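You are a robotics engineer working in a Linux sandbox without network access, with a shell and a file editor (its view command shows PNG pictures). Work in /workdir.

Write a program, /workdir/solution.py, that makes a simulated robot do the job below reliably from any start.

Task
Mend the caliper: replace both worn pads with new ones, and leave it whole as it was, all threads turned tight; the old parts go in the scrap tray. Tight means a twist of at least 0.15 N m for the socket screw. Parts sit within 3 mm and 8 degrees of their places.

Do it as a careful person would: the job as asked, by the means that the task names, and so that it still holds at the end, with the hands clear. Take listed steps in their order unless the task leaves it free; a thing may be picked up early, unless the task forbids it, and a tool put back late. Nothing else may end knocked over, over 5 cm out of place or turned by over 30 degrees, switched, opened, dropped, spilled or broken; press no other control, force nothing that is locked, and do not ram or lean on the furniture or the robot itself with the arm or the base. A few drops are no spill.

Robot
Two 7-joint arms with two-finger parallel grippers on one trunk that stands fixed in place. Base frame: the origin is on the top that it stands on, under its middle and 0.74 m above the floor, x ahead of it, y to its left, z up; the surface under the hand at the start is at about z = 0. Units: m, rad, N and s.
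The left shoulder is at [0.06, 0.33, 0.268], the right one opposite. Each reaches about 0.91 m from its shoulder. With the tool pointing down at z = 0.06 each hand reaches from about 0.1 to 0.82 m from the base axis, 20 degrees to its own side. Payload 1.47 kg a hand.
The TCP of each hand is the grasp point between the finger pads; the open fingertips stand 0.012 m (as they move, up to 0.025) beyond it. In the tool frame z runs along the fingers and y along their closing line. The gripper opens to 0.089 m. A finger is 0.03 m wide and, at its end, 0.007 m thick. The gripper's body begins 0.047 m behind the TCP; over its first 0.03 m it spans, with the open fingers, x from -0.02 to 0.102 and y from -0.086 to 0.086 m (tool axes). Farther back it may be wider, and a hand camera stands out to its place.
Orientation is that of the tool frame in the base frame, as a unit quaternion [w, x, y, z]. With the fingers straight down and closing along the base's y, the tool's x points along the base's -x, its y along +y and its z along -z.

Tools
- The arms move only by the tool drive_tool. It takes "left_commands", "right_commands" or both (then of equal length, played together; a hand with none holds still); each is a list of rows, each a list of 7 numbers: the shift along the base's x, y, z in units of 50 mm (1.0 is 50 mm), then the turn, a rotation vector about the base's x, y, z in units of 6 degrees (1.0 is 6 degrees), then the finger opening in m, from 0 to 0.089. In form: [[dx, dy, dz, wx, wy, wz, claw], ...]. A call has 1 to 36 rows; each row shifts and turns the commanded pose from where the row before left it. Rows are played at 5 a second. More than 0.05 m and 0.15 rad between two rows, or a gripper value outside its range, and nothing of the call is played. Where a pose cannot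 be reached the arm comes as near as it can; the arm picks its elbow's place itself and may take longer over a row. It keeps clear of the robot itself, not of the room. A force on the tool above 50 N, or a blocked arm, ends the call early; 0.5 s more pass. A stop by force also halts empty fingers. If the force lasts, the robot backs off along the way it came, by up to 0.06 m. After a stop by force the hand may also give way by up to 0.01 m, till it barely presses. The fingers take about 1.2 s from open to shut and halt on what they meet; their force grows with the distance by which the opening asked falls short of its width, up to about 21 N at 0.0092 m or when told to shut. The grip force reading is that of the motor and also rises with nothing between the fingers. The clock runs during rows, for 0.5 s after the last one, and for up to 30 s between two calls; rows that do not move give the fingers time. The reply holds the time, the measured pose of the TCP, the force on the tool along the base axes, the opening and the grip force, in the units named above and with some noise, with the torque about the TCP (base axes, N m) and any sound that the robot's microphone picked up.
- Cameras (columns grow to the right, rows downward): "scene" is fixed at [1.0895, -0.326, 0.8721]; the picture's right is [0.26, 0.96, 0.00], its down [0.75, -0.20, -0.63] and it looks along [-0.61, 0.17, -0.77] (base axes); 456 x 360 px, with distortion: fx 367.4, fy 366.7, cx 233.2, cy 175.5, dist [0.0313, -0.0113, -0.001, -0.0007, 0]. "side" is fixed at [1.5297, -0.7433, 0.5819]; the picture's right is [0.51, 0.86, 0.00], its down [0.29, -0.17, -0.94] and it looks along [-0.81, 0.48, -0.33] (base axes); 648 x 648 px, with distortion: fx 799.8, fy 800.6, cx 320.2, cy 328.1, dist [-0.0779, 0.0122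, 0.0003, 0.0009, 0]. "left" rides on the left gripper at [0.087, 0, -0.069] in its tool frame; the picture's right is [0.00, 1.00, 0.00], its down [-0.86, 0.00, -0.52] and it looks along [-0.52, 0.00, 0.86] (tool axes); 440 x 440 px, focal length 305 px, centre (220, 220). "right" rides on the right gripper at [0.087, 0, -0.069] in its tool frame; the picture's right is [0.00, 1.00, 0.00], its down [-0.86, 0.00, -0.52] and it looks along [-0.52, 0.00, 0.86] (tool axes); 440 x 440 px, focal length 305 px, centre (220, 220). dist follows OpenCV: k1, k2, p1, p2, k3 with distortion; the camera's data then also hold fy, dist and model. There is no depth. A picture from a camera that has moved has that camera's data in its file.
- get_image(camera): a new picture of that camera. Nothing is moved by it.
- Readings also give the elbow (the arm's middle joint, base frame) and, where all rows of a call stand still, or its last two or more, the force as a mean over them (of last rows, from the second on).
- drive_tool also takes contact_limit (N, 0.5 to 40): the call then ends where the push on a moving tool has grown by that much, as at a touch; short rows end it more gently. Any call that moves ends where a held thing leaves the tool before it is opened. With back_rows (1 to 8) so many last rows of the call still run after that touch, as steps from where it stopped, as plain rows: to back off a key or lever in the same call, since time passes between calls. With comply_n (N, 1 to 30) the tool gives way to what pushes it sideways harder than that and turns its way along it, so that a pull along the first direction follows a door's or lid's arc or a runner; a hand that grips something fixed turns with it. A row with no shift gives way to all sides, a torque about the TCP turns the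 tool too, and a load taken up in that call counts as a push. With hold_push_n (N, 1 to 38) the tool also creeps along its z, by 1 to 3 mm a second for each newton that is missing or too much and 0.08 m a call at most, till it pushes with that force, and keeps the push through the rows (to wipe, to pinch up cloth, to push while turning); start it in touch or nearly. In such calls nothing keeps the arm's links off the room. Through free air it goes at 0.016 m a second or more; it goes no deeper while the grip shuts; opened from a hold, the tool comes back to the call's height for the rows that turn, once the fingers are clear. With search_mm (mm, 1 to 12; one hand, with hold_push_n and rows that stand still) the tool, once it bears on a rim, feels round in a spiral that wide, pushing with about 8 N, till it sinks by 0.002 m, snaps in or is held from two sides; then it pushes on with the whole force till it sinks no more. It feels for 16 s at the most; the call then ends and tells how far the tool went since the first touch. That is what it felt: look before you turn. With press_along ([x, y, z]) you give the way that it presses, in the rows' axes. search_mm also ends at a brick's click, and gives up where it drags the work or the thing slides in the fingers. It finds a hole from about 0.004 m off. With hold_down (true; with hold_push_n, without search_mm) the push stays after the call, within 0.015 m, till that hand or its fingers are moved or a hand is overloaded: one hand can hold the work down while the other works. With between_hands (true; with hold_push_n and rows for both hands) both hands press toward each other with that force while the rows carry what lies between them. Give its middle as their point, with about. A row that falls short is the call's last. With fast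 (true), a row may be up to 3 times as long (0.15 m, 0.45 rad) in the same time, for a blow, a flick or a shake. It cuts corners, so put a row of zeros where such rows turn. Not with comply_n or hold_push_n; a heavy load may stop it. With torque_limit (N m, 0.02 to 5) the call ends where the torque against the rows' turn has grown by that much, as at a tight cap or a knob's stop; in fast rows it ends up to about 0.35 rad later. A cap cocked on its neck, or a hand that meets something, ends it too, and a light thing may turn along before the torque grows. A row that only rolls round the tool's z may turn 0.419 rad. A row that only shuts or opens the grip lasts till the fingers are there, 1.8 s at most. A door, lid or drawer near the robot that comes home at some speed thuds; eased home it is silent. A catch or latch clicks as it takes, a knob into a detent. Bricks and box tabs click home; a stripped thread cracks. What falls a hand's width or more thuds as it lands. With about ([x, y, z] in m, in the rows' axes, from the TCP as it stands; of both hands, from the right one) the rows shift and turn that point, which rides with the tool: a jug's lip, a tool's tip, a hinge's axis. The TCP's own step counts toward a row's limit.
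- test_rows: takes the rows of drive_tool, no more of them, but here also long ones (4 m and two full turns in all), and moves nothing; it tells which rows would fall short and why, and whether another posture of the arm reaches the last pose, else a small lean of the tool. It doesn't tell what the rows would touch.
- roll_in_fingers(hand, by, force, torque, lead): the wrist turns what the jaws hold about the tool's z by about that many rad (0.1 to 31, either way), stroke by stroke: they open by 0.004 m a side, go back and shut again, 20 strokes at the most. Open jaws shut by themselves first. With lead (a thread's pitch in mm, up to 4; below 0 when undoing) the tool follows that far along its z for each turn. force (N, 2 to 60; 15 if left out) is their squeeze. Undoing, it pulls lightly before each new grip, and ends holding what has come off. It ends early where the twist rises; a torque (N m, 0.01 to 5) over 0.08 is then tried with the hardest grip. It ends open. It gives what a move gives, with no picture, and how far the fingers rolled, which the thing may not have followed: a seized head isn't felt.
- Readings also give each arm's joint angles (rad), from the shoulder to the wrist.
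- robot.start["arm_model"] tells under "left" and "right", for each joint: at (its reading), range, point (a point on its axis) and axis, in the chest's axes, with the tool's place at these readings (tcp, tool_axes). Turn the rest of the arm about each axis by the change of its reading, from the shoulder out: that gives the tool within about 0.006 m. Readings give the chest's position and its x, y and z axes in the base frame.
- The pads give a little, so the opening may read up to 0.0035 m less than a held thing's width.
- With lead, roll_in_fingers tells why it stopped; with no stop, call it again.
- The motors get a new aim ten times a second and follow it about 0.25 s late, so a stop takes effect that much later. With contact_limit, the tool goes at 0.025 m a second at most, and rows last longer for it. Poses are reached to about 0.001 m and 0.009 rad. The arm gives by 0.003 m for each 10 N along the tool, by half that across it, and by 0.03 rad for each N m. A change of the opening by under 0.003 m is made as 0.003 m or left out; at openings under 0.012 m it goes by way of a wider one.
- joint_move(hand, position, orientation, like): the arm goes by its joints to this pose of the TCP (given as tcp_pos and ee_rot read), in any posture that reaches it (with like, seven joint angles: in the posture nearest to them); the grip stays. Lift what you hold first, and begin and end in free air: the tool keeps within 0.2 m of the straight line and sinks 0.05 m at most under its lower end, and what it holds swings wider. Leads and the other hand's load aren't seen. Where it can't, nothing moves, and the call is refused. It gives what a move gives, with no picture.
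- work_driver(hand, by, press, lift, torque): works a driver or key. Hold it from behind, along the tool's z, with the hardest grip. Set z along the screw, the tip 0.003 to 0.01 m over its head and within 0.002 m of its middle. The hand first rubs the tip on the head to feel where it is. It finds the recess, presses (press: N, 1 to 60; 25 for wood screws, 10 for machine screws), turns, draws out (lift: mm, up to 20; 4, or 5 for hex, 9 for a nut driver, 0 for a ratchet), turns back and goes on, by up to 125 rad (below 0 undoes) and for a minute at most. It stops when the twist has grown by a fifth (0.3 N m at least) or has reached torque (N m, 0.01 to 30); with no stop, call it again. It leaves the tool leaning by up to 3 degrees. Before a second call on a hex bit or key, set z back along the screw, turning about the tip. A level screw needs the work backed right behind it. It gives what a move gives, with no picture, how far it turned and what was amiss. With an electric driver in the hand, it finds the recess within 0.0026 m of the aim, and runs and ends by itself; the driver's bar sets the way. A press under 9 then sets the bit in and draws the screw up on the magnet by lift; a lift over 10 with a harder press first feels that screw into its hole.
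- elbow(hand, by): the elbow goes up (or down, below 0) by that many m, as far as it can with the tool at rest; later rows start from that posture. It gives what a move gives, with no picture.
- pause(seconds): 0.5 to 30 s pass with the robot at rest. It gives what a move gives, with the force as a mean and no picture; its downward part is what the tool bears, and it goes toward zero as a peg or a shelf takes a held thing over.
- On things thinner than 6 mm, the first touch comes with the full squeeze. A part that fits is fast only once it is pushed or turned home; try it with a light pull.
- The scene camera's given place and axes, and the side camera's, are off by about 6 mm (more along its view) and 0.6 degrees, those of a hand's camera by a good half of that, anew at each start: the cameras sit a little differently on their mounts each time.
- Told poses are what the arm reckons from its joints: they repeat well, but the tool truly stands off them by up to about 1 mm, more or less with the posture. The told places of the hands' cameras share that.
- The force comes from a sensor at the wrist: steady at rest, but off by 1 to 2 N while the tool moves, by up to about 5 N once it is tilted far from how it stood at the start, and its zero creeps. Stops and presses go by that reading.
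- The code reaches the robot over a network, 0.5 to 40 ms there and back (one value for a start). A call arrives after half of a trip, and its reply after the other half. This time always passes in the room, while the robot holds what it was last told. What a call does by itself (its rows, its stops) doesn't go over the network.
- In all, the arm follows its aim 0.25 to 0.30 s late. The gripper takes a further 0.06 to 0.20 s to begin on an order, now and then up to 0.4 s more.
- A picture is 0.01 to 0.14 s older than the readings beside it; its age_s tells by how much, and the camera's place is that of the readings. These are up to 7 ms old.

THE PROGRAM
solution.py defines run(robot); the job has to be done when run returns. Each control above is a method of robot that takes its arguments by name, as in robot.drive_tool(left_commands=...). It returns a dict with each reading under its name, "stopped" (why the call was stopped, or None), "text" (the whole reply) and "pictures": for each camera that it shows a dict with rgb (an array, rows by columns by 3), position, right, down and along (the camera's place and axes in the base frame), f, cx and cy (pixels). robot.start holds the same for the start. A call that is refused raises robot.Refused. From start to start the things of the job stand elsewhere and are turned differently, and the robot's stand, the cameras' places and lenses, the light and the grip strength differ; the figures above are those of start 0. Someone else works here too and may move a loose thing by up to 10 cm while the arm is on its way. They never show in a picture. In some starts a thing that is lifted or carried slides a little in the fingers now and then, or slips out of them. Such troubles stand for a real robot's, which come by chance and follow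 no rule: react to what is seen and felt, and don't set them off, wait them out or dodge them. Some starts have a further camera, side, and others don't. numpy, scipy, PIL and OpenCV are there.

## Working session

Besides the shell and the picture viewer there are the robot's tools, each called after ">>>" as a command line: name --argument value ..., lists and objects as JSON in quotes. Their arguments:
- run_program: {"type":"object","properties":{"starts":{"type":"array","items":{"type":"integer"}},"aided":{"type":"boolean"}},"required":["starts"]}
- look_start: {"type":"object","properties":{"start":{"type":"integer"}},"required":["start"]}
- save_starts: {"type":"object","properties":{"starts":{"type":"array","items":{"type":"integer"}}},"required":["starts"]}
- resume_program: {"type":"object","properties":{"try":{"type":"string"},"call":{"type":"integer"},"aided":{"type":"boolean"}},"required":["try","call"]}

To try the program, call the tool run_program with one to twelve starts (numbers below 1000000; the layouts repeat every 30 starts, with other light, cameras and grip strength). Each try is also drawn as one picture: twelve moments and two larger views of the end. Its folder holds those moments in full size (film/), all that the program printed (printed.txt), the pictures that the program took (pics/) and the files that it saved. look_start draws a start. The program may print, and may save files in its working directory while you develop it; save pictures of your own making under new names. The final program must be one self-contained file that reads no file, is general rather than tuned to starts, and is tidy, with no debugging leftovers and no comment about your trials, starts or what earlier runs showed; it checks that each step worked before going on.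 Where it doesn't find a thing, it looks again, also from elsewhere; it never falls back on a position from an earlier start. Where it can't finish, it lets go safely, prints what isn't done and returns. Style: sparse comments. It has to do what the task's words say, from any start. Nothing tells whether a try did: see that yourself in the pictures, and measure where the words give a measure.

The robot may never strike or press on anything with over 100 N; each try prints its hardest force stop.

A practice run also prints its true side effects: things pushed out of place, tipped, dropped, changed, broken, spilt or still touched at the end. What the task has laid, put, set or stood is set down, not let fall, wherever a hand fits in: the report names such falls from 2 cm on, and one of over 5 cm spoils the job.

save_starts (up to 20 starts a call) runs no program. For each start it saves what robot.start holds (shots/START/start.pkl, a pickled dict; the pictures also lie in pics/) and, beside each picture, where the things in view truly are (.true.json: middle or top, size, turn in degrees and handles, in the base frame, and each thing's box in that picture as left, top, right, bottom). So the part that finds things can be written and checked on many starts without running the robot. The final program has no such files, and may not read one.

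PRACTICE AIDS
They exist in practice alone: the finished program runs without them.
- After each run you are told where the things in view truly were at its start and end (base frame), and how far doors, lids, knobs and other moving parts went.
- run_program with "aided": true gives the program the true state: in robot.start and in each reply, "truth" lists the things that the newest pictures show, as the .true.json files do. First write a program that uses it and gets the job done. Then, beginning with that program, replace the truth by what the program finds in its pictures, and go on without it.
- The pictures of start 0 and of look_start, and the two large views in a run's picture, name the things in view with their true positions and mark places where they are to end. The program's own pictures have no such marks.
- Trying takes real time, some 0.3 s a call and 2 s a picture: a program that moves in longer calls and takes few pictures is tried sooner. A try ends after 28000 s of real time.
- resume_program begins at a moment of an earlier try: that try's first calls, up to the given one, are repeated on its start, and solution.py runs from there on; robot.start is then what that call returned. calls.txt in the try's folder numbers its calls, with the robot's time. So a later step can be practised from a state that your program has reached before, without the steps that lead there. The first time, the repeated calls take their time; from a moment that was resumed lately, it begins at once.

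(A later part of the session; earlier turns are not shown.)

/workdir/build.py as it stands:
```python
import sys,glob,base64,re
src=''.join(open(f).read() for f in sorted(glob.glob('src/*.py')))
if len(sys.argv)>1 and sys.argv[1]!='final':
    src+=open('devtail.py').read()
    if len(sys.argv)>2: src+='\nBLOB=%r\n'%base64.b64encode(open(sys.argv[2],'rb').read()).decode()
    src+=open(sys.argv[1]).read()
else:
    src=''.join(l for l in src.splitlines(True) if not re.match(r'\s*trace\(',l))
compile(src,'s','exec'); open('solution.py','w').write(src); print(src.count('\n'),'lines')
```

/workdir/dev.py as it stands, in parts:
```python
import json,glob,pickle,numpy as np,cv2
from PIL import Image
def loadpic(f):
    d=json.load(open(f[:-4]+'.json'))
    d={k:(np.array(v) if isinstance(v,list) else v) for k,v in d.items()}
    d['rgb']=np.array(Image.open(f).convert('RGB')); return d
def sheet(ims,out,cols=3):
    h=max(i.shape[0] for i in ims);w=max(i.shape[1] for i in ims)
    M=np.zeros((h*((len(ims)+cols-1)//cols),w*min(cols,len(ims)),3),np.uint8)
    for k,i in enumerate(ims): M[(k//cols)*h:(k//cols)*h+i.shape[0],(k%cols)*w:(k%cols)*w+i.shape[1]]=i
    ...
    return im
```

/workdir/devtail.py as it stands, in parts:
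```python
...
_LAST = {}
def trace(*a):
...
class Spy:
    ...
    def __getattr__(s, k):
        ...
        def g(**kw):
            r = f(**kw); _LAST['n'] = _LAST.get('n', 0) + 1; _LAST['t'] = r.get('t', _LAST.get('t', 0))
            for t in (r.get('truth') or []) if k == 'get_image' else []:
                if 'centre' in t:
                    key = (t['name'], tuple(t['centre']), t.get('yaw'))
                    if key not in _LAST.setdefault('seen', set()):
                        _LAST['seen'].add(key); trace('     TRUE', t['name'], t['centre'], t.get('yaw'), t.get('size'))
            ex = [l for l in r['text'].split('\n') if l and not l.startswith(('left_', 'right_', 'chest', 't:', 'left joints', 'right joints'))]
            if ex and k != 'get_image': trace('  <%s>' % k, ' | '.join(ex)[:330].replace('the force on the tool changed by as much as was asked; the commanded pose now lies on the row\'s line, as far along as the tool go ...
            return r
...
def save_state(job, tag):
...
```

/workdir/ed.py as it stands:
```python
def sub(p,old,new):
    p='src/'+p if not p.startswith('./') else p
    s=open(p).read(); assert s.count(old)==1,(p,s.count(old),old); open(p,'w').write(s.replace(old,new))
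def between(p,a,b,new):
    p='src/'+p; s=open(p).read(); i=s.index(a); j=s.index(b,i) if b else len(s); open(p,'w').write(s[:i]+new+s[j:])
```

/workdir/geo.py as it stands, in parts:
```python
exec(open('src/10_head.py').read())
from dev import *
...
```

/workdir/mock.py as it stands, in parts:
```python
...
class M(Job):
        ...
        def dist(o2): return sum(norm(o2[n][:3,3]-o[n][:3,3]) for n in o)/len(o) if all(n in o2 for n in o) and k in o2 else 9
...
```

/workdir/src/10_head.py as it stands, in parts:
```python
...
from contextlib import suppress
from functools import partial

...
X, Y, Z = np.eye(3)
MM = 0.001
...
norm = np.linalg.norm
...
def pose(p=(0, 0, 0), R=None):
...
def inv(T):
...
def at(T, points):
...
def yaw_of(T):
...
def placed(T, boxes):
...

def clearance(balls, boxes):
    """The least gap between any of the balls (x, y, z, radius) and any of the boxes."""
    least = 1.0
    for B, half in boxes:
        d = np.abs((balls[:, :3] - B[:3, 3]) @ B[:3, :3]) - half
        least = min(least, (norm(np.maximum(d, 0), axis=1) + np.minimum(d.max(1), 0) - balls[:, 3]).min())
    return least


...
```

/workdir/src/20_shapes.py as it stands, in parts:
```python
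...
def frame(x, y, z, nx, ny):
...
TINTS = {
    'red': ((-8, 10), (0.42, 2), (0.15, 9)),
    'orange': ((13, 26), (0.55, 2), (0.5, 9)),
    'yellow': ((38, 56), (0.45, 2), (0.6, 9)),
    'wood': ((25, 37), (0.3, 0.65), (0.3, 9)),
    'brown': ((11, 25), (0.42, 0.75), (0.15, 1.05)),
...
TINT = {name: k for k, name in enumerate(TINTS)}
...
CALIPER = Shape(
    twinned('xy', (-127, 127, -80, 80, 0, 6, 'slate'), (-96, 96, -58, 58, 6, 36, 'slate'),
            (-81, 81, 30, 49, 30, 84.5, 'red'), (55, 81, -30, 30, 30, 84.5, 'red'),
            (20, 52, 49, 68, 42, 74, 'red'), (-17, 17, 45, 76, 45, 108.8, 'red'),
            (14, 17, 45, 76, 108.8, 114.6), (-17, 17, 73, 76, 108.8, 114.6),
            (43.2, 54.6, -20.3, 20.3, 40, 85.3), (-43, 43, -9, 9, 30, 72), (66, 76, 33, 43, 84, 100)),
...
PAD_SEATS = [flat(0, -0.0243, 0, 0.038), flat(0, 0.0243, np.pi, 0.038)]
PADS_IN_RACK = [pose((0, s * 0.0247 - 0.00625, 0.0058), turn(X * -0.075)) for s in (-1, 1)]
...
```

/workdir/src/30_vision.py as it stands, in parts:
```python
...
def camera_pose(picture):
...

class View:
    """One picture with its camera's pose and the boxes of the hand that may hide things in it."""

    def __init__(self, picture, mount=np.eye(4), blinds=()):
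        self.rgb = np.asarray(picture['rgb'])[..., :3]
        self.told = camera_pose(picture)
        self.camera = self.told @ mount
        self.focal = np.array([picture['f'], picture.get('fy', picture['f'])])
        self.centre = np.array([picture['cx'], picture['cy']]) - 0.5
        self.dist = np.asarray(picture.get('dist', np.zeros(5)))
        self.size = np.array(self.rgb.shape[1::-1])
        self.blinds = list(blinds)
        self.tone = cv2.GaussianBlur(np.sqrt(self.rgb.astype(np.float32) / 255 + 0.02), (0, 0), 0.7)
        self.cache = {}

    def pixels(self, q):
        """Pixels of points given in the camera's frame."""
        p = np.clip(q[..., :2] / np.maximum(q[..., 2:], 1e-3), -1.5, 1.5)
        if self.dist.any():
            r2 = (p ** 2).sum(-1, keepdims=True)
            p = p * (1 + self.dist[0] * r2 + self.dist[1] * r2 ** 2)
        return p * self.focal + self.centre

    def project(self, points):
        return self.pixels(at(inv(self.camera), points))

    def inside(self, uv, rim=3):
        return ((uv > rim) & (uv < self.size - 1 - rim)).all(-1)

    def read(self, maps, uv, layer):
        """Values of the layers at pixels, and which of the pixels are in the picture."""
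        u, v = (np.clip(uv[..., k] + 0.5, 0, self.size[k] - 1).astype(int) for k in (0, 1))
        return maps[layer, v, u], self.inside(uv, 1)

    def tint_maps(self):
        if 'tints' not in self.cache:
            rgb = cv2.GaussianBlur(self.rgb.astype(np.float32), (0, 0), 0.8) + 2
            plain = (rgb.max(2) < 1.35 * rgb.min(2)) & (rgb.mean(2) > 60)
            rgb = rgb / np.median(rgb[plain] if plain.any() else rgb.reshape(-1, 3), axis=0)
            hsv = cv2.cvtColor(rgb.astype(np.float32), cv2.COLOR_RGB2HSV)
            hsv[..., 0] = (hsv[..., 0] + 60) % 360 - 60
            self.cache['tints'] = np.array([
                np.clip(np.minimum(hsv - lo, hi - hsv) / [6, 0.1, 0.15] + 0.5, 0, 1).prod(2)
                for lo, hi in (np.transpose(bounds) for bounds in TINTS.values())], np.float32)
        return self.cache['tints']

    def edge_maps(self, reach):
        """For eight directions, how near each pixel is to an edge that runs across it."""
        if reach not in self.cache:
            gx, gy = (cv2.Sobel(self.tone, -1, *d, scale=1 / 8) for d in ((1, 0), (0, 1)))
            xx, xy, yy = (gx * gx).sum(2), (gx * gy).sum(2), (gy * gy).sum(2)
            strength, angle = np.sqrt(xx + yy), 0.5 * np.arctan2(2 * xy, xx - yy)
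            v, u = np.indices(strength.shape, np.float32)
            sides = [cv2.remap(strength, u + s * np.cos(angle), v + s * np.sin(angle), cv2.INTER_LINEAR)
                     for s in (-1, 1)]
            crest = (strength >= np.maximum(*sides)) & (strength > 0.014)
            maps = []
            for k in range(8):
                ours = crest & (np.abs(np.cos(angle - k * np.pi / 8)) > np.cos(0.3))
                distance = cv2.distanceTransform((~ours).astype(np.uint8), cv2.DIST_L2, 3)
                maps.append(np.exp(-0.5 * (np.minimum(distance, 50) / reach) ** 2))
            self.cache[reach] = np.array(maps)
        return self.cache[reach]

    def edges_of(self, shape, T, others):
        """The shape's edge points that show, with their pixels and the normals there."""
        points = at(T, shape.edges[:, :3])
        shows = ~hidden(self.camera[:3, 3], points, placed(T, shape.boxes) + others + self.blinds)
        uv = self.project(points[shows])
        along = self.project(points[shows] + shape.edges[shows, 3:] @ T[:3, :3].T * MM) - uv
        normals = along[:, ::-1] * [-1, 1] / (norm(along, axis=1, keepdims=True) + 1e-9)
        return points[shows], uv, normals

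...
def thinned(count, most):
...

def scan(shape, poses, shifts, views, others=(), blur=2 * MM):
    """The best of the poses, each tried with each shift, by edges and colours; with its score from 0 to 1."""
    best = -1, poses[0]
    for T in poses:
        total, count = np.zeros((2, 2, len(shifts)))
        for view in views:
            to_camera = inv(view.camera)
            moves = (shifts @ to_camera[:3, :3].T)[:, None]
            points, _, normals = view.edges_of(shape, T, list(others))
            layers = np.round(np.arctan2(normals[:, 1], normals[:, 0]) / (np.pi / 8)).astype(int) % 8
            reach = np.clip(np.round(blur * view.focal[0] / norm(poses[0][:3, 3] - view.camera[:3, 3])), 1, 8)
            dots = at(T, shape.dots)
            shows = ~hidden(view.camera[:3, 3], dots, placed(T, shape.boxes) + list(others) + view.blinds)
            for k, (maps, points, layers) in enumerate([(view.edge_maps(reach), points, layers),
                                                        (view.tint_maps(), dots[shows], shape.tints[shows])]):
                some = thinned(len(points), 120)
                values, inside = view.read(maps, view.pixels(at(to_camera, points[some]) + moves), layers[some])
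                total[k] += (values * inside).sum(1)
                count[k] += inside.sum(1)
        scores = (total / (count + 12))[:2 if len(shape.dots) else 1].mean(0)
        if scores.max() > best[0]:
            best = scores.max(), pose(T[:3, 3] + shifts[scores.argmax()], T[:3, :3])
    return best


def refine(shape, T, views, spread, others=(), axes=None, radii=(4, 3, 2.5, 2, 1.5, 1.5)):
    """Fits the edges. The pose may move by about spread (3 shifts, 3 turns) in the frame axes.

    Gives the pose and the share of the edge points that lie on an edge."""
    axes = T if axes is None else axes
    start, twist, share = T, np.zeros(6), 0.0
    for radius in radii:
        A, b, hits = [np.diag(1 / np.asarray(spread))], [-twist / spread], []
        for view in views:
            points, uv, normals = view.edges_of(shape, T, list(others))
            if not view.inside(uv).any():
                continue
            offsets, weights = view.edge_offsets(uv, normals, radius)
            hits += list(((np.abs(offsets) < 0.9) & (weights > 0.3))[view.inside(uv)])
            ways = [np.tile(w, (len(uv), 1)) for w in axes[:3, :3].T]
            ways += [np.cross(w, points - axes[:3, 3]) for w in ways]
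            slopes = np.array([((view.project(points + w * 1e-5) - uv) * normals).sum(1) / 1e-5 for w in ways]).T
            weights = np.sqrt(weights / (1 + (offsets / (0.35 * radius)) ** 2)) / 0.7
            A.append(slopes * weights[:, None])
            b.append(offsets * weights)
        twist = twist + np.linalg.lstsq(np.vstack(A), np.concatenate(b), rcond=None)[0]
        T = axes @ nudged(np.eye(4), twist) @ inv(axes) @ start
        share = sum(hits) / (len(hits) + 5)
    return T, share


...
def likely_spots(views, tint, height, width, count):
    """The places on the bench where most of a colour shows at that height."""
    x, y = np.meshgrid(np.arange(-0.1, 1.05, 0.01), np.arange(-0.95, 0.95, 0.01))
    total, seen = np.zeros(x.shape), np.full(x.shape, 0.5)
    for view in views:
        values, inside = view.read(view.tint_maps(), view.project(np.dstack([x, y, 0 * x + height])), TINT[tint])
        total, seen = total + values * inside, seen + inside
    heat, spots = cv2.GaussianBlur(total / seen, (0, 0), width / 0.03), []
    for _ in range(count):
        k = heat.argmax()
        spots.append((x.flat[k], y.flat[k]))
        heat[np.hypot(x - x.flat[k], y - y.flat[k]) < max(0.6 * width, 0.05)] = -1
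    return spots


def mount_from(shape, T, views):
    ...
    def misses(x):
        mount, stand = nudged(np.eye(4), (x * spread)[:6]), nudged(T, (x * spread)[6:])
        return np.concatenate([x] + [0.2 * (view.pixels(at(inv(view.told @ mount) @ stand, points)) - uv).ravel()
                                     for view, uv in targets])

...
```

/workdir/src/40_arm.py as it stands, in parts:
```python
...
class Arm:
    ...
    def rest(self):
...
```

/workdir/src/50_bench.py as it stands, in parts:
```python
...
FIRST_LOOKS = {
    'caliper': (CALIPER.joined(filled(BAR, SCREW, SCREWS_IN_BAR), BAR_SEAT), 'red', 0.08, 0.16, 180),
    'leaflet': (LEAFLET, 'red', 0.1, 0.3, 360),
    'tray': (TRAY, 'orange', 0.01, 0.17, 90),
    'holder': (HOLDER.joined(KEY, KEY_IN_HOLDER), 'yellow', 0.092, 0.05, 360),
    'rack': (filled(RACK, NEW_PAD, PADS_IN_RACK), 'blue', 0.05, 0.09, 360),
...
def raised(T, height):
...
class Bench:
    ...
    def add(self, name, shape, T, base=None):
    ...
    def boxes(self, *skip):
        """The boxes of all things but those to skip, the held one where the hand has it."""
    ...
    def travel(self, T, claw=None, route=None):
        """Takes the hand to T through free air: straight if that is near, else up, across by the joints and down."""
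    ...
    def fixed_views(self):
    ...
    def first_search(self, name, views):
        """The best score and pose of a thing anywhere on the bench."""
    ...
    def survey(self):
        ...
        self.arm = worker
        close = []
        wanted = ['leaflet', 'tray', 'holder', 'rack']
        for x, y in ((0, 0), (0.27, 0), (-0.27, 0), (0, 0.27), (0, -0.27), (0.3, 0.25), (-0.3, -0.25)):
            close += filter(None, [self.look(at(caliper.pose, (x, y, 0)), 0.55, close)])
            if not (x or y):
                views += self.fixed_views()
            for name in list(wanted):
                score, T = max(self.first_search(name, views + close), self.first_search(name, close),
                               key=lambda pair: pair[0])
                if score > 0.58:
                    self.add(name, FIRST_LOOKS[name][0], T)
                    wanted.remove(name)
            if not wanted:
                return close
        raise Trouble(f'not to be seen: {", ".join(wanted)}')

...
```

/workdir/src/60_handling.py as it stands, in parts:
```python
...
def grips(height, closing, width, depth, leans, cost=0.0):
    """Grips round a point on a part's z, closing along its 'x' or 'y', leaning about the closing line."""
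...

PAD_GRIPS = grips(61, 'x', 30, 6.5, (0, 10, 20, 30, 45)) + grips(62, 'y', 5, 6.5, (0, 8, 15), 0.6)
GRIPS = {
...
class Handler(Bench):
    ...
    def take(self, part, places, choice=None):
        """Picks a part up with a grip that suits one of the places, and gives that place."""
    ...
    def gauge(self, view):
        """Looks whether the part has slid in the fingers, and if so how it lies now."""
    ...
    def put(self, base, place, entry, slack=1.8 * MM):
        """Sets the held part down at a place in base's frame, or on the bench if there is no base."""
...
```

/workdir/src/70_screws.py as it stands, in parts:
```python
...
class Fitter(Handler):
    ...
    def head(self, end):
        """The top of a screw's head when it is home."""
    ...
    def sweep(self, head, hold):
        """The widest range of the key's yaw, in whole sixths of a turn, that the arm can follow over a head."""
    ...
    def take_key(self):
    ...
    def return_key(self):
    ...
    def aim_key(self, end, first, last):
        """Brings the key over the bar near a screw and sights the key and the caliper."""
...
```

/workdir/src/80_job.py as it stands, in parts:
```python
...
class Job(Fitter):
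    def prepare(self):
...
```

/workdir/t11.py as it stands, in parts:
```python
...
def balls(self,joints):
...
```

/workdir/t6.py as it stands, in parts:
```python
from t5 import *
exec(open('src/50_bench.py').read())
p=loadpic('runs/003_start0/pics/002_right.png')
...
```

```bash
cd /workdir && cat > t13.py <<'E'
from lib import *
import resource, cProfile, pstats
class B(Bench):
    def __init__(s): s.things={}
R=sys.argv[1]; fs=sorted(glob.glob('runs/%s/pics/*.png'%R)); print(fs)
views=[View(loadpic(f)) for f in fs]
b=B()
pr=cProfile.Profile(); pr.enable()
for n in FIRST_LOOKS:
    t=time.process_time(); w=time.time(); sc,T=b.first_search(n,views); print(n,round(sc,2),T[:2,3],np.degrees(yaw_of(T)),'cpu %.1f wall %.1f'%(time.process_time()-t,time.time()-w),resource.getrusage(0).ru_maxrss//1024)
    if n=='caliper': b.add(n,CALIPER,T)
pr.disable(); pstats.Stats(pr).sort_stats('tottime').print_stats(8)
E
python3 t13.py 019_start62 2>&1 | cut -c1-200
```

```text
['runs/019_start62/pics/000_left.png', 'runs/019_start62/pics/000_right.png', 'runs/019_start62/pics/000_scene.png', 'runs/019_start62/pics/000_side.png', 'runs/019_start62/pics/007_left.png', 'runs/0
caliper 0.71 [0.277 0.42 ] 45.0 cpu 9.1 wall 9.1 593
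leaflet 0.74 [0.5193 0.0933] -141.00000000000003 cpu 4.1 wall 4.1 834
tray 0.69 [0.1427 0.0728] 33.0 cpu 1.6 wall 1.6 909
holder 0.67 [0.487 0.458] -126.00000000000003 cpu 2.4 wall 2.4 960
rack 0.73 [0.405 0.622] -165.0 cpu 5.7 wall 5.7 960
         1794755 function calls (1794745 primitive calls) in 22.986 seconds

   Ordered by: internal time
   List reduced from 192 to 8 due to restriction <8>

   ncalls  tottime  percall  cumtime  percall filename:lineno(function)
   314776   10.031    0.000   10.031    0.000 {method 'reduce' of 'numpy.ufunc' objects}
    18683    3.118    0.000    4.421    0.000 <string>:24(pixels)
     9324    2.960    0.000    9.094    0.001 <string>:96(hidden)
       46    1.537    0.033   22.105    0.481 <string>:106(scan)
     9359    1.295    0.000    4.383    0.000 <string>:38(read)
     9359    0.723    0.000    2.693    0.000 <string>:35(inside)
     4070    0.453    0.000    0.453    0.000 {built-in method numpy.array}
     4662    0.425    0.000    1.776    0.000 <string>:55(edge_maps)
```

```bash
cd /workdir && cp -r src src_v1 && python3 - <<'E'
from ed import *
between('10_head.py','def clearance(',None,'''def in_boxes(boxes, points):
    """The points in each box's own frame (box, axis, point), and the boxes' half sizes."""
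    frames, halves = (np.array(column) for column in zip(*boxes))
    back = frames[:, :3, :3].transpose(0, 2, 1)
    return back @ np.transpose(points) - back @ frames[:, :3, 3:], halves[..., None]


def clearance(balls, boxes):
    """The least gap between any of the balls (x, y, z, radius) and any of the boxes."""
    points, halves = in_boxes(boxes, balls[:, :3])
    d = np.abs(points) - halves
    return (norm(np.maximum(d, 0), axis=1) + np.minimum(d.max(1), 0) - balls[:, 3]).min()


def hidden(eye, points, boxes):
    """Which points lie behind one of the boxes, seen from eye."""
    local, halves = in_boxes(boxes, np.vstack([eye, points]))
    eye, rays = local[..., :1], local[..., 1:] - local[..., :1] + 1e-12
    halves = np.maximum(halves - 0.6 * MM, 0.1 * MM)
    a, b = (-halves - eye) / rays, (halves - eye) / rays
    near, far = np.minimum(a, b).max(1), np.maximum(a, b).min(1)
    return ((near < far) & (near < 1) & (far > 0)).any(0)

''')
between('30_vision.py','class View:','    def edges_of(','''class View:
    """One picture with its camera's pose and the boxes of the hand that may hide things in it."""

    def __init__(self, picture, mount=np.eye(4), blinds=()):
        self.rgb = np.asarray(picture['rgb'])[..., :3]
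        self.told = camera_pose(picture)
        self.camera = self.told @ mount
        self.focal = float(picture['f']), float(picture.get('fy', picture['f']))
        self.centre = float(picture['cx']) - 0.5, float(picture['cy']) - 0.5
        self.dist = [float(k) for k in picture.get('dist', (0, 0))[:2]]
        self.size = np.array(self.rgb.shape[1::-1])
        self.blinds = list(blinds)
        self.tone = cv2.GaussianBlur(np.sqrt(self.rgb.astype(np.float32) / 255 + 0.02), (0, 0), 0.7)

    def pixels(self, x, y, z):
        """Columns and rows of points given in the camera's frame."""
        z = np.maximum(z, 1e-3)
        x, y = np.clip(x / z, -1.5, 1.5), np.clip(y / z, -1.5, 1.5)
        if any(self.dist):
            r2 = x * x + y * y
            bulge = 1 + r2 * (self.dist[0] + self.dist[1] * r2)
            x, y = x * bulge, y * bulge
        return x * self.focal[0] + self.centre[0], y * self.focal[1] + self.centre[1]

    def project(self, points, camera=None):
        return np.transpose(self.pixels(*at(inv(self.camera if camera is None else camera), points).T))

    def inside(self, uv, rim=3):
        return ((uv > rim) & (uv < self.size - 1 - rim)).all(-1)

    def read(self, maps, layers, points, shifts):
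        """For each shift of the points, the values of their layers there and which of them are in the picture."""
        to_camera, (width, height) = inv(self.camera), self.size.tolist()
        u, v = self.pixels(*(np.float32(at(to_camera, points).T[:, None])
                             + np.float32(to_camera[:3, :3] @ shifts.T)[..., None]))
        inside = (u > 1) & (u < width - 2) & (v > 1) & (v < height - 2)
        cells = ((v + 0.5).astype(np.int32) + np.int32(layers * height)) * width + (u + 0.5).astype(np.int32)
        return maps.take(cells, mode='clip'), inside

    @cached_property
    def tint_maps(self):
        """For each tint, how well each pixel suits it, from 0 to 255."""
        rgb = cv2.GaussianBlur(self.rgb.astype(np.float32), (0, 0), 0.8) + 2
        plain = (rgb.max(2) < 1.35 * rgb.min(2)) & (rgb.mean(2) > 60)
        rgb = rgb / np.median(rgb[plain] if plain.any() else rgb.reshape(-1, 3), axis=0)
        hue, *rest = cv2.split(cv2.cvtColor(rgb.astype(np.float32), cv2.COLOR_RGB2HSV))
        planes = [(hue + 60) % 360 - 60] + rest
        return np.array([np.uint8(255 * np.prod([np.clip(np.minimum(plane - lo, hi - plane) / blur + 0.5, 0, 1)
                                                 for plane, (lo, hi), blur in zip(planes, bounds, (6, 0.1, 0.15))], 0))
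                         for bounds in TINTS.values()])

    @cached_property
    def edge_maps(self):
        """For eight directions, the distance in eighths of a pixel to an edge that runs across it."""
        gx, gy = (cv2.Sobel(self.tone, -1, *d, scale=1 / 8) for d in ((1, 0), (0, 1)))
        xx, xy, yy = (gx * gx).sum(2), (gx * gy).sum(2), (gy * gy).sum(2)
        strength, angle = np.sqrt(xx + yy), 0.5 * np.arctan2(2 * xy, xx - yy)
        v, u = np.indices(strength.shape, np.float32)
        sides = [cv2.remap(strength, u + s * np.cos(angle), v + s * np.sin(angle), cv2.INTER_LINEAR) for s in (-1, 1)]
        crest = (strength >= np.maximum(*sides)) & (strength > 0.014)
        edges = [crest & (np.abs(np.cos(angle - k * np.pi / 8)) > np.cos(0.3)) for k in range(8)]
        return np.array([np.uint8(np.minimum(cv2.distanceTransform(np.uint8(~edge), cv2.DIST_L2, 3), 31) * 8 + 0.5)
                         for edge in edges])

''')
between('30_vision.py','def scan(','def refine(','''def scan(shape, poses, shifts, views, others=(), blur=2 * MM):
    """The best of the poses, each tried with each shift, by edges and colours; with its score from 0 to 1."""
    best, middle = (-1, poses[0]), poses[0][:3, 3]
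    views = [view for view in views if view.inside(view.project(middle), -250)]
    for T in poses:
        total, count = np.zeros((2, 2, len(shifts)))
        for view in views:
            points, _, normals = view.edges_of(shape, T, list(others))
            layers = np.round(np.arctan2(normals[:, 1], normals[:, 0]) / (np.pi / 8)).astype(int) % 8
            reach = np.clip(blur * view.focal[0] / norm(middle - view.camera[:3, 3]), 1, 8)
            clues = [(view.edge_maps, layers, points, np.exp(-0.5 * (np.arange(256) / 8 / reach) ** 2))]
            if len(shape.dots):
                dots = at(T, shape.dots)
                shows = ~hidden(view.camera[:3, 3], dots, placed(T, shape.boxes) + list(others) + view.blinds)
                clues.append((view.tint_maps, shape.tints[shows], dots[shows], np.arange(256) / 255))
            for k, (maps, layers, points, worth) in enumerate(clues):
                some = thinned(len(points), 120)
                values, inside = view.read(maps, layers[some], points[some], shifts)
                total[k] += (np.float32(worth).take(values) * inside).sum(1)
                count[k] += inside.sum(1)
        scores = (total / (count + 12))[:2 if len(shape.dots) else 1].mean(0)
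        if scores.max() > best[0]:
            best = scores.max(), pose(T[:3, 3] + shifts[scores.argmax()], T[:3, :3])
    return best


''')
sub('30_vision.py','''        values, inside = view.read(view.tint_maps(), view.project(np.dstack([x, y, 0 * x + height])), TINT[tint])
        total, seen = total + values * inside, seen + inside
''','''        values, inside = view.read(view.tint_maps, TINT[tint], np.c_[x.flat, y.flat, 0 * x.ravel()], Z[None] * height)
        total, seen = total + (values * inside).reshape(x.shape), seen + inside.reshape(x.shape)
''')
sub('30_vision.py',"(view.pixels(at(inv(view.told @ mount) @ stand, points)) - uv)","(view.project(at(stand, points), view.told @ mount) - uv)")
sub('10_head.py','from functools import partial','from functools import cached_property, partial')
sub('50_bench.py','''                score, T = max(self.first_search(name, views + close), self.first_search(name, close),
                               key=lambda pair: pair[0])
''','''                score, T = self.first_search(name, close)
                if score < 0.7:
                    score, T = max((score, T), self.first_search(name, views + close), key=lambda pair: pair[0])
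''')
E
python3 t13.py 019_start62 2>&1 | cut -c1-200
```

```text
['runs/019_start62/pics/000_left.png', 'runs/019_start62/pics/000_right.png', 'runs/019_start62/pics/000_scene.png', 'runs/019_start62/pics/000_side.png', 'runs/019_start62/pics/007_left.png', 'runs/0
caliper 0.73 [0.279 0.422] 45.0 cpu 1.8 wall 1.7 187
leaflet 0.73 [0.5193 0.0933] -141.00000000000003 cpu 0.8 wall 0.8 187
tray 0.67 [0.1427 0.0728] 33.0 cpu 0.4 wall 0.4 187
holder 0.66 [0.483 0.455] -126.00000000000003 cpu 0.6 wall 0.6 187
rack 0.73 [0.405 0.622] -165.0 cpu 1.1 wall 1.1 187
         1341728 function calls (1341718 primitive calls) in 4.690 seconds

   Ordered by: internal time
   List reduced from 194 to 8 due to restriction <8>

   ncalls  tottime  percall  cumtime  percall filename:lineno(function)
     9324    0.771    0.000    1.360    0.000 <string>:101(hidden)
    18690    0.524    0.000    0.524    0.000 {method 'take' of 'numpy.ndarray' objects}
    53270    0.511    0.000    0.511    0.000 {method 'reduce' of 'numpy.ufunc' objects}
     9359    0.511    0.000    1.453    0.000 <string>:39(read)
    19005    0.390    0.000    0.548    0.000 <string>:23(pixels)
     9324    0.299    0.000    0.361    0.000 <string>:87(in_boxes)
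       46    0.256    0.006    4.371    0.095 <string>:106(scan)
    28329    0.150    0.000    0.155    0.000 <string>:49(at)
```

```bash
cd /workdir && ls runs/019_start82/pics | grep png | tail -5; tail -9 runs/019_start82/calls.txt; python3 - <<'E'
from dev import *
fs=sorted(glob.glob('runs/019_start82/pics/*.png'))[-3:]
sheet([cv2.resize(loadpic(f)['rgb'],None,fx=600/loadpic(f)['rgb'].shape[1],fy=600/loadpic(f)['rgb'].shape[1]) for f in fs],'v/a.png',3)
E
```

```text
051_right.png
053_right.png
062_right.png
063_scene.png
064_side.png
44 95.0 s drive_tool
45 96.6 s drive_tool
46 98.1 s drive_tool
47 99.6 s drive_tool
48 101.8 s joint_move
49 103.2 s drive_tool
50 103.3 s get_image
51 103.6 s get_image
52 103.8 s get_image
```

View /workdir/v/a.png

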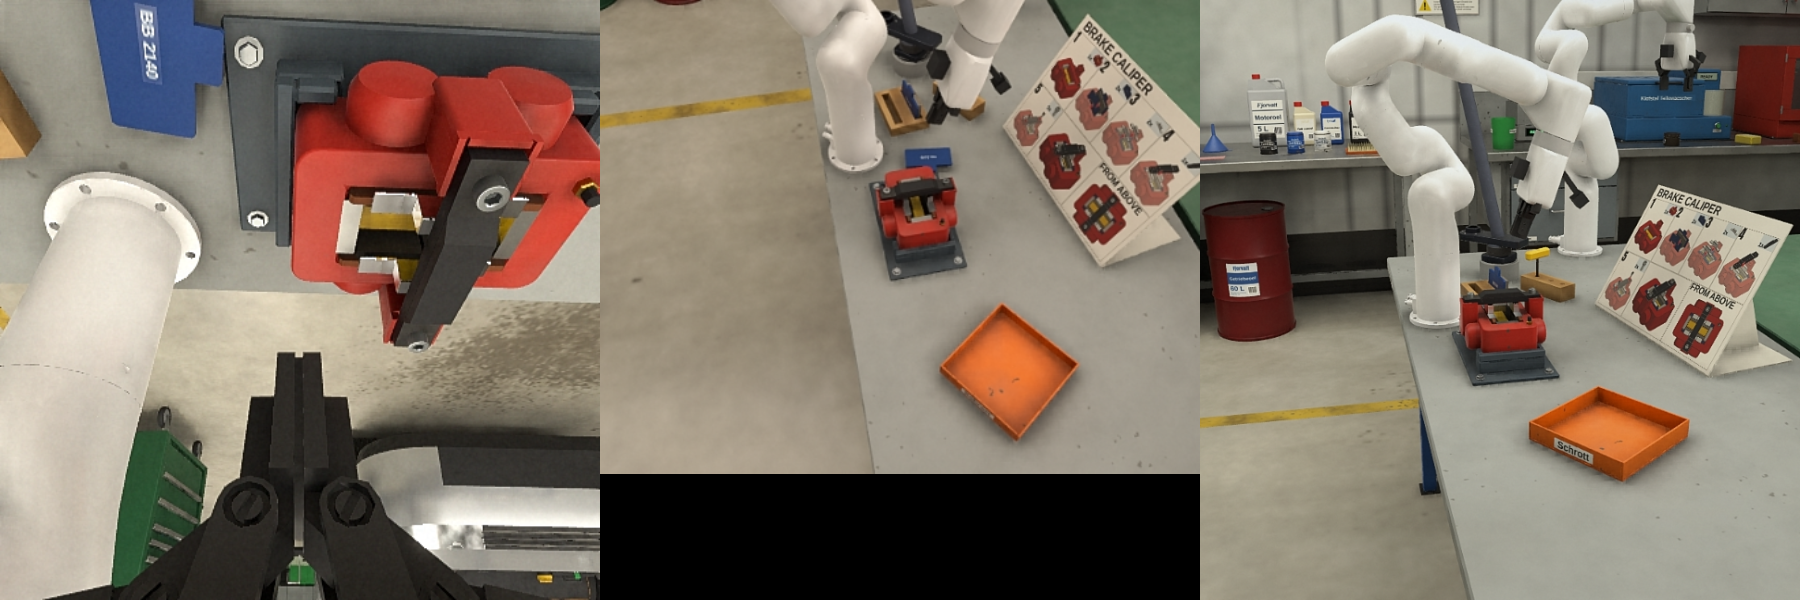

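```bash
cd /workdir && python3 - <<'E'
from ed import *
sub('60_handling.py',"grips(62, 'y', 5, 6.5, (0, 8, 15), 0.6)","grips(62, 'y', 5, 6.5, (0, 8, 15, 23, 32), 0.6)")
sub('./devtail.py',"_LAST['seen'].add(key); trace('     TRUE'","_LAST['seen'].add(key); _LAST['n'] > 16 and trace('     TRUE'")
E
python3 mock.py 8 | cut -c1-400; cat > e5.py <<'E'
def run(robot):
    job = Job(Spy(robot))
    try:
        job.prepare(); save_state(job, 0)
        for n in ('caliper', 'leaflet', 'tray', 'holder', 'rack'): t = job.things[n]; trace('EST', n, t.pose[:3, 3], np.degrees(yaw_of(t.pose)))
        caliper, rack, pad, arm = job.things['caliper'], job.things['rack'], job.things['new pad 1'], job.arm
        job.take_key(); job.aim_key(-1, *job.sweep(job.head(-1), job.hold)); job.return_key()
        place = job.take(pad, lambda: [(0, caliper.pose @ seat) for seat in PAD_SEATS])
        job.travel(raised(place @ inv(job.hold), 0.1)); job.gauge(arm.view())
        job.put(rack, PADS_IN_RACK[0], 0.03)
        print('\n' * 2500 + 'EXPERIMENT OK')
    except Exception:
        print(traceback.format_exc()); job.arm.rest(); job.arm.view(); job.fixed_views()
E
sed -i "s/print('\\\\n' \* 2500 + 'EXPERIMENT OK')/print(' ' * 2500 + 'EXPERIMENT OK')/" e5.py; grep -n EXPERIMENT e5.py; python3 build.py e5.py
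```

```text
8 OK 7s cpu jointjump [-0.9  0.2  0.6 -0.1  0.4 -0.  -0.4]|key w18 lean0->0 tilt0|sweep 300|sweep 300|bar w24 lean0->0 tilt0|spring1 w35 lean0->0 tilt0|spring2 w35 lean0->0 tilt0|wornpad1 w30 lean20->48 tilt68|wornpad2 w30 lean30->38 tilt68|newpad1 w5 lean15->15 tilt0|newpad2 w5 lean15->15 tilt0|spring1 w35 lean0->0 tilt0|spring2 w35 lean0->0 tilt0|bar w24 lean0->0 tilt0|key w18 lean0->0 tilt0
11:        print(' ' * 2500 + 'EXPERIMENT OK')
1489 lines
```

>>> run_program --starts '[62,73,81,88,89,80,76,68,104,67]'

```text
start 62: the program ran to its end; ended at 81 s after 57 calls; force stops 0; side effects: none; picture: runs/020_start62/film.png
truly, at the start (base frame, m): new brake pad middle [0.408, 0.648, 0.04], turned -164.0 degrees; pad spring middle [0.266, 0.441, 0.099], turned -135.0 degrees; new brake pad middle [0.421, 0.601, 0.04], turned -164.0 degrees; pad spring middle [0.3, 0.407, 0.099], turned -135.0 degrees; retaining bar middle [0.283, 0.424, 0.119], turned -135.0 degrees; socket screw middle [0.242, 0.465, 0.114], turned -135.0 degrees; socket screw middle [0.324, 0.383, 0.114], turned -135.0 degrees; worn pad middle [0.267, 0.44, 0.072], turned -135.0 degrees; worn pad middle [0.299, 0.408, 0.072], turned 45.0 degrees; scrap tray top [0.152, 0.072, 0.004], turned -144.0 degrees; leaflet middle [0.529, 0.097, 0.133], turned -141.0 degrees; scrap tray middle [0.152, 0.072, 0.015], turned -144.0 degrees; brake caliper middle [0.283, 0.424, 0.072], turned -135.0 degrees
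truly, at the end (base frame, m): new brake pad middle [0.409, 0.647, 0.039], turned -164.0 degrees; pad spring middle [0.266, 0.441, 0.099], turned -135.0 degrees; new brake pad middle [0.421, 0.601, 0.04], turned -164.0 degrees; pad spring middle [0.3, 0.407, 0.099], turned -135.0 degrees; retaining bar middle [0.283, 0.424, 0.119], turned -135.0 degrees; socket screw middle [0.242, 0.465, 0.114], turned -135.0 degrees; socket screw middle [0.324, 0.383, 0.114], turned -135.0 degrees; worn pad middle [0.267, 0.44, 0.072], turned -135.0 degrees; worn pad middle [0.299, 0.408, 0.072], turned 45.0 degrees; scrap tray top [0.152, 0.072, 0.004], turned -144.0 degrees; pad holder middle [0.414, 0.626, 0.013], turned -164.0 degrees; hex key middle [0.511, 0.488, 0.054], turned -37.0 degrees; key holder middle [0.492, 0.459, 0.018], turned -127.0 degrees; brake caliper middle [0.283, 0.424, 0.072], turned -135.0 degrees
                                                                                                                                                                                                                                                                                                                                                                                                                                                                                                                                                                                                                                                                                                                                                                                                                                                                                                                                                                                                                                                                                                                                                                                                                                                                                                                                                                                                                                                                                                                               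                                                                                                                                                                                                                                                                                                                                                                                                                                                                                                                                                                                                                                                                                                                                                                                                                                                                                                                                                                                                                                                       EXPERIMENT OK

start 73: the program ran to its end; ended at 90 s after 64 calls; force stops 0; side effects: none; picture: runs/020_start73/film.png
truly, at the start (base frame, m): new brake pad middle [0.462, 0.578, 0.04], turned -105.0 degrees; pad spring middle [0.266, 0.441, 0.099], turned -135.0 degrees; new brake pad middle [0.51, 0.566, 0.04], turned -105.0 degrees; pad spring middle [0.3, 0.407, 0.099], turned -135.0 degrees; retaining bar middle [0.283, 0.424, 0.119], turned -135.0 degrees; socket screw middle [0.242, 0.465, 0.114], turned -135.0 degrees; socket screw middle [0.324, 0.383, 0.114], turned -135.0 degrees; worn pad middle [0.267, 0.44, 0.072], turned -135.0 degrees; worn pad middle [0.299, 0.408, 0.072], turned 45.0 degrees; scrap tray top [0.156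, 0.123, 0.004], turned -143.0 degrees; brake caliper middle [0.283, 0.424, 0.072], turned -135.0 degrees; pad holder middle [0.484, 0.573, 0.013], turned -105.0 degrees; hex key middle [0.651, 0.561, 0.054], turned -43.0 degrees; scrap tray middle [0.156, 0.123, 0.015], turned -143.0 degrees; leaflet middle [0.59, 0.193, 0.133], turned -127.0 degrees; key holder middle [0.627, 0.536, 0.018], turned -133.0 degrees
truly, at the end (base frame, m): new brake pad middle [0.463, 0.578, 0.04], turned -104.0 degrees; pad spring middle [0.266, 0.441, 0.099], turned -135.0 degrees; new brake pad middle [0.51, 0.566, 0.04], turned -104.0 degrees; pad spring middle [0.3, 0.407, 0.099], turned -135.0 degrees; retaining bar middle [0.283, 0.424, 0.119], turned -135.0 degrees; socket screw middle [0.242, 0.465, 0.114], turned -135.0 degrees; socket screw middle [0.324, 0.383, 0.114], turned -135.0 degrees; worn pad middle [0.267, 0.44, 0.072], turned -135.0 degrees; worn pad middle [0.299, 0.408, 0.072], turned 45.0 degrees; scrap tray top [0.156, 0.123, 0.004], turned -143.0 degrees; pad holder middle [0.484, 0.573, 0.013], turned -104.0 degrees; hex key middle [0.65, 0.56, 0.054], turned -43.0 degrees; key holder middle [0.627, 0.535, 0.018], turned -133.0 degrees; brake caliper middle [0.283, 0.424, 0.072], turned -135.0 degrees; leaflet middle [0.59, 0.193, 0.133], turned -127.0 degrees
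                                                                                                                                                                                                                                                                                                                                                                                                                                                                                                                                                                                                                                                                                                                                                                                                                                                                                                                                                                                                                                                                                                                                                                                                                                                                                                                                                                                                                                                                                                                                                                                                                                                                                                                                                                                                                                                                                                                                                                                                                                                                                                                                                                                                                                                                                                                                                                                                                                                                                                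                                                                                      EXPERIMENT OK

start 81: the program ran to its end; ended at 77 s after 55 calls; force stops 0; side effects: none; picture: runs/020_start81/film.png
truly, at the start (base frame, m): new brake pad middle [0.473, 0.677, 0.04], turned -137.0 degrees; pad spring middle [0.266, 0.441, 0.099], turned -135.0 degrees; new brake pad middle [0.506, 0.641, 0.04], turned -137.0 degrees; pad spring middle [0.3, 0.407, 0.099], turned -135.0 degrees; retaining bar middle [0.283, 0.424, 0.119], turned -135.0 degrees; socket screw middle [0.242, 0.465, 0.114], turned -135.0 degrees; socket screw middle [0.324, 0.383, 0.114], turned -135.0 degrees; worn pad middle [0.267, 0.44, 0.072], turned -135.0 degrees; worn pad middle [0.299, 0.408, 0.072], turned 45.0 degrees; scrap tray top [0.146, 0.1, 0.004], turned -143.0 degrees; brake caliper middle [0.283, 0.424, 0.072], turned -135.0 degrees; leaflet middle [0.594, 0.187, 0.133], turned -131.0 degrees; scrap tray middle [0.146, 0.1, 0.015], turned -143.0 degrees; hex key middle [0.561, 0.562, 0.054], turned -15.0 degrees
truly, at the end (base frame, m): new brake pad middle [0.473, 0.677, 0.04], turned -137.0 degrees; pad spring middle [0.266, 0.441, 0.099], turned -135.0 degrees; new brake pad middle [0.506, 0.641, 0.04], turned -137.0 degrees; pad spring middle [0.3, 0.407, 0.099], turned -135.0 degrees; retaining bar middle [0.283, 0.424, 0.119], turned -135.0 degrees; socket screw middle [0.242, 0.465, 0.114], turned -135.0 degrees; socket screw middle [0.324, 0.383, 0.114], turned -135.0 degrees; worn pad middle [0.267, 0.44, 0.072], turned -135.0 degrees; worn pad middle [0.299, 0.408, 0.072], turned 45.0 degrees; scrap tray top [0.146, 0.1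, 0.004], turned -143.0 degrees
[16 22s] STATE 0
[16 22s] EST caliper [ 0.283   0.4242 -0.    ] 44.9014
[16 22s] EST leaflet [0.592 0.19  0.   ] -129.0
[16 22s] EST tray [0.1451 0.1006 0.    ] 36.0
[16 22s] EST holder [0.551 0.528 0.   ] -105.0
[16 22s] EST rack [-0.079  0.885  0.   ] -105.0
[16 22s] take key 0.018 [ 0.  0. -1.] [0.5601 0.5618 0.006 ]
[19 28s] locate holder 0.9074 [ 0.5 -0.1 -0.1  1.2 -2.1 -3.5]
[19 28s] inspect key 0.8862 [-0.2  0.2  0.2  2.4  2.  -3.6]
[21 29s] locate holder 0.8502 [-0.2 -0.1 -0.2  0.8  0.1  1.5]
[21 29s] inspect key 0.8509 [ 0.3  0.9  0.3 10.1 -2.2  0.1]
[23 32s] gripped 0.0179 [ 0.   0.3  0.5 -1.3  0.4 -1.4]
[27 38s] gauge key 0.7162 [ 0.2  0.7 -0.7  0.9  2.6 -1.8] 0.0179
[29 42s] gauge key 0.7973 [ 0.2  0.7 -0.7  2.8  1.4 -2.3] 0.0179
[29 42s] locate holder 0.8407 [ 0.2  0.1 -0.1  0.3 -0.1  0.4]
[35 52s]   <drive_tool> stopped in row 23 (left hand): TOUCH
[35 52s] lowered key 0.0002 stopped in row 23 (left hand): TOUCHuc [-0.3 -0.4  0.2] [ 0.4  0.1  0.2  3.3 -1.  -1.5]
[36 52s] locate holder 0.8081 [-0.  -0.5 -0.2  0.8  0.7 -2.5]
[38 54s] take new pad 1 0.03 [ 0.    0.34 -0.94] [0.3003 0.4069 0.0378]
[41 58s] locate rack 0.0246 [   8.     6.3    0.    -0.1   -0.3 3099.9]
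[41 58s] searched rack 0.3626 [125.8   1.1   0.   -0.1   0.3 471.7]
[44 62s] searched rack 0.0 [133.5  99.    0.    0.    0.  104.7]
[47 66s] searched rack 0.0373 [-134.9  -69.2    0.    -0.    -0.1 -342.5]
[50 74s] searched rack 0.0 [ 123.   123.     0.     0.     0.  2687.8]
Traceback (most recent call last):
  File "solution.py", line 1484, in run
    place = job.take(pad, lambda: [(0, caliper.pose @ seat) for seat in PAD_SEATS])
  File "solution.py", line 1011, in take
    if self.inspect(part, arm.view()):
       ~~~~~~~~~~~~^^^^^^^^^^^^^^^^^^
  File "solution.py", line 994, in inspect
    if self.locate(part.root(), view):
       ~~~~~~~~~~~^^^^^^^^^^^^^^^^^^^
  File "solution.py", line 947, in locate
    raise Trouble(f'the {thing.name} is not to be found')
<run_path>.Trouble: the rack is not to be found

start 88: the program ran to its end; ended at 97 s after 63 calls; force stops 0; side effects: none; picture: runs/020_start88/film.png
truly, at the start (base frame, m): new brake pad middle [0.44, 0.617, 0.04], turned -146.0 degrees; pad spring middle [0.266, 0.441, 0.099], turned -135.0 degrees; new brake pad middle [0.467, 0.576, 0.04], turned -146.0 degrees; pad spring middle [0.3, 0.407, 0.099], turned -135.0 degrees; retaining bar middle [0.283, 0.424, 0.119], turned -135.0 degrees; socket screw middle [0.242, 0.465, 0.114], turned -135.0 degrees; socket screw middle [0.324, 0.383, 0.114], turned -135.0 degrees; worn pad middle [0.267, 0.44, 0.072], turned -135.0 degrees; worn pad middle [0.299, 0.408, 0.072], turned 45.0 degrees; scrap tray top [0.133, 0.141, 0.004], turned -170.0 degrees; leaflet middle [0.514, 0.123, 0.133], turned -146.0 degrees; brake caliper middle [0.283, 0.424, 0.072], turned -135.0 degrees; scrap tray middle [0.133, 0.141, 0.015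], turned -170.0 degrees; pad holder middle [0.453, 0.598, 0.013], turned -146.0 degrees; hex key middle [0.655, 0.571, 0.054], turned -73.0 degrees; key holder middle [0.622, 0.561, 0.018], turned -163.0 degrees
truly, at the end (base frame, m): new brake pad middle [0.441, 0.616, 0.039], turned -146.0 degrees; pad spring middle [0.266, 0.441, 0.099], turned -135.0 degrees; new brake pad middle [0.467, 0.576, 0.04], turned -146.0 degrees; pad spring middle [0.3, 0.407, 0.099], turned -135.0 degrees; retaining bar middle [0.283, 0.424, 0.119], turned -135.0 degrees; socket screw middle [0.242, 0.465, 0.114], turned -135.0 degrees; socket screw middle [0.324, 0.383, 0.114], turned -135.0 degrees; worn pad middle [0.267, 0.44, 0.072], turned -135.0 degrees; worn pad middle [0.299, 0.408, 0.072], turned 45.0 degrees; scrap tray top [0.133, 0.141, 0.004], turned -170.0 degrees; pad holder middle [0.452, 0.598, 0.013], turned -146.0 degrees; hex key middle [0.655, 0.571, 0.054], turned -73.0 degrees; key holder middle [0.621, 0.561, 0.018], turned -163.0 degrees; brake caliper middle [0.283, 0.424, 0.072], turned -135.0 degrees
                                                                                                                                                                                                                                                                                                                                                                                                                                                                                                                                                                                                                                                                                                                                                                                                                                                                                                                                                                                                                                                                                                                                                                                                                                                                                                          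                                                                                                                                                                                                                                                                                                                                                                                                                                                                                                                                                                                                                                                                                                                                                                                                                                                                                                                                                                                                                                                                                                                                                                                                                                                                            EXPERIMENT OK

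start 89: the program ran to its end; ended at 83 s after 58 calls; force stops 0; side effects: none; picture: runs/020_start89/film.png
truly, at the start (base frame, m): new brake pad middle [0.7, -0.548, 0.04], turned 53.0 degrees; pad spring middle [0.724, -0.2, 0.099], turned 90.0 degrees; new brake pad middle [0.661, -0.519, 0.04], turned 53.0 degrees; pad spring middle [0.676, -0.2, 0.099], turned 90.0 degrees; retaining bar middle [0.7, -0.2, 0.119], turned 90.0 degrees; socket screw middle [0.758, -0.2, 0.114], turned 90.0 degrees; socket screw middle [0.642, -0.2, 0.114], turned 90.0 degrees; worn pad middle [0.722, -0.2, 0.072], turned 90.0 degrees; worn pad middle [0.678, -0.2, 0.072], turned -90.0 degrees; scrap tray top [0.675, 0.083, 0.004], turned 96.0 degrees; leaflet middle [0.424, -0.192, 0.133], turned 86.0 degrees; hex key middle [0.47, -0.541, 0.054], turned 177.0 degrees; key holder middle [0.472, -0.506, 0.018], turned 87.0 degrees; scrap tray middle [0.675, 0.083, 0.015], turned 96.0 degrees; brake caliper middle [0.7, -0.2, 0.072], turned 90.0 degrees
truly, at the end (base frame, m): new brake pad middle [0.697, -0.55, 0.039], turned 53.0 degrees; pad spring middle [0.724, -0.2, 0.099], turned 90.0 degrees; new brake pad middle [0.66, -0.52, 0.04], turned 53.0 degrees; pad spring middle [0.676, -0.2, 0.099], turned 90.0 degrees; retaining bar middle [0.7, -0.2, 0.119], turned 90.0 degrees; socket screw middle [0.758, -0.2, 0.114], turned 90.0 degrees; socket screw middle [0.642, -0.2, 0.114], turned 90.0 degrees; worn pad middle [0.722, -0.2, 0.072], turned 90.0 degrees; worn pad middle [0.678, -0.2, 0.072], turned -90.0 degrees; scrap tray top [0.675, 0.083, 0.004], turned 96.0 degrees; pad holder middle [0.681, -0.536, 0.013], turned 53.0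 degrees; hex key middle [0.468, -0.54, 0.054], turned 177.0 degrees; key holder middle [0.472, -0.506, 0.018], turned 87.0 degrees; brake caliper middle [0.7, -0.2, 0.072], turned 90.0 degrees
                                                                                                                                                                                                                                                                                                                                                                                                                                                                                                                                                                                                                                                                                                                                                                                                                                                                                                                                                                                                                                                                                                                                                                                                                                                                                                                                                                                                                                                                                                                                                                                                                                                                                                                                                                                                                                                                                                                                                                                                                                                                                                                                                                                                                                                                                              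                                                                                                                                                                                                                                                                                        EXPERIMENT OK

start 80: the program ran to its end; ended at 76 s after 53 calls; force stops 0; side effects: none; picture: runs/020_start80/film.png
truly, at the start (base frame, m): new brake pad middle [0.455, -0.083, 0.04], turned 47.0 degrees; pad spring middle [0.583, 0.125, 0.099], turned 45.0 degrees; new brake pad middle [0.419, -0.05, 0.04], turned 47.0 degrees; pad spring middle [0.549, 0.159, 0.099], turned 45.0 degrees; retaining bar middle [0.566, 0.142, 0.119], turned 45.0 degrees; socket screw middle [0.607, 0.101, 0.114], turned 45.0 degrees; socket screw middle [0.525, 0.183, 0.114], turned 45.0 degrees; worn pad middle [0.581, 0.126, 0.072], turned 45.0 degrees; worn pad middle [0.55, 0.157, 0.072], turned -135.0 degrees; scrap tray top [0.733, 0.486, 0.004], turned 55.0 degrees; leaflet middle [0.34, 0.467, 0.133], turned 38.0 degrees; hex key middle [0.275, 0.038, 0.054], turned 109.0 degrees; pad holder middle [0.439, -0.068, 0.013], turned 47.0 degrees; brake caliper middle [0.566, 0.142, 0.072], turned 45.0 degrees; key holder middle [0.308, 0.05, 0.018], turned 19.0 degrees
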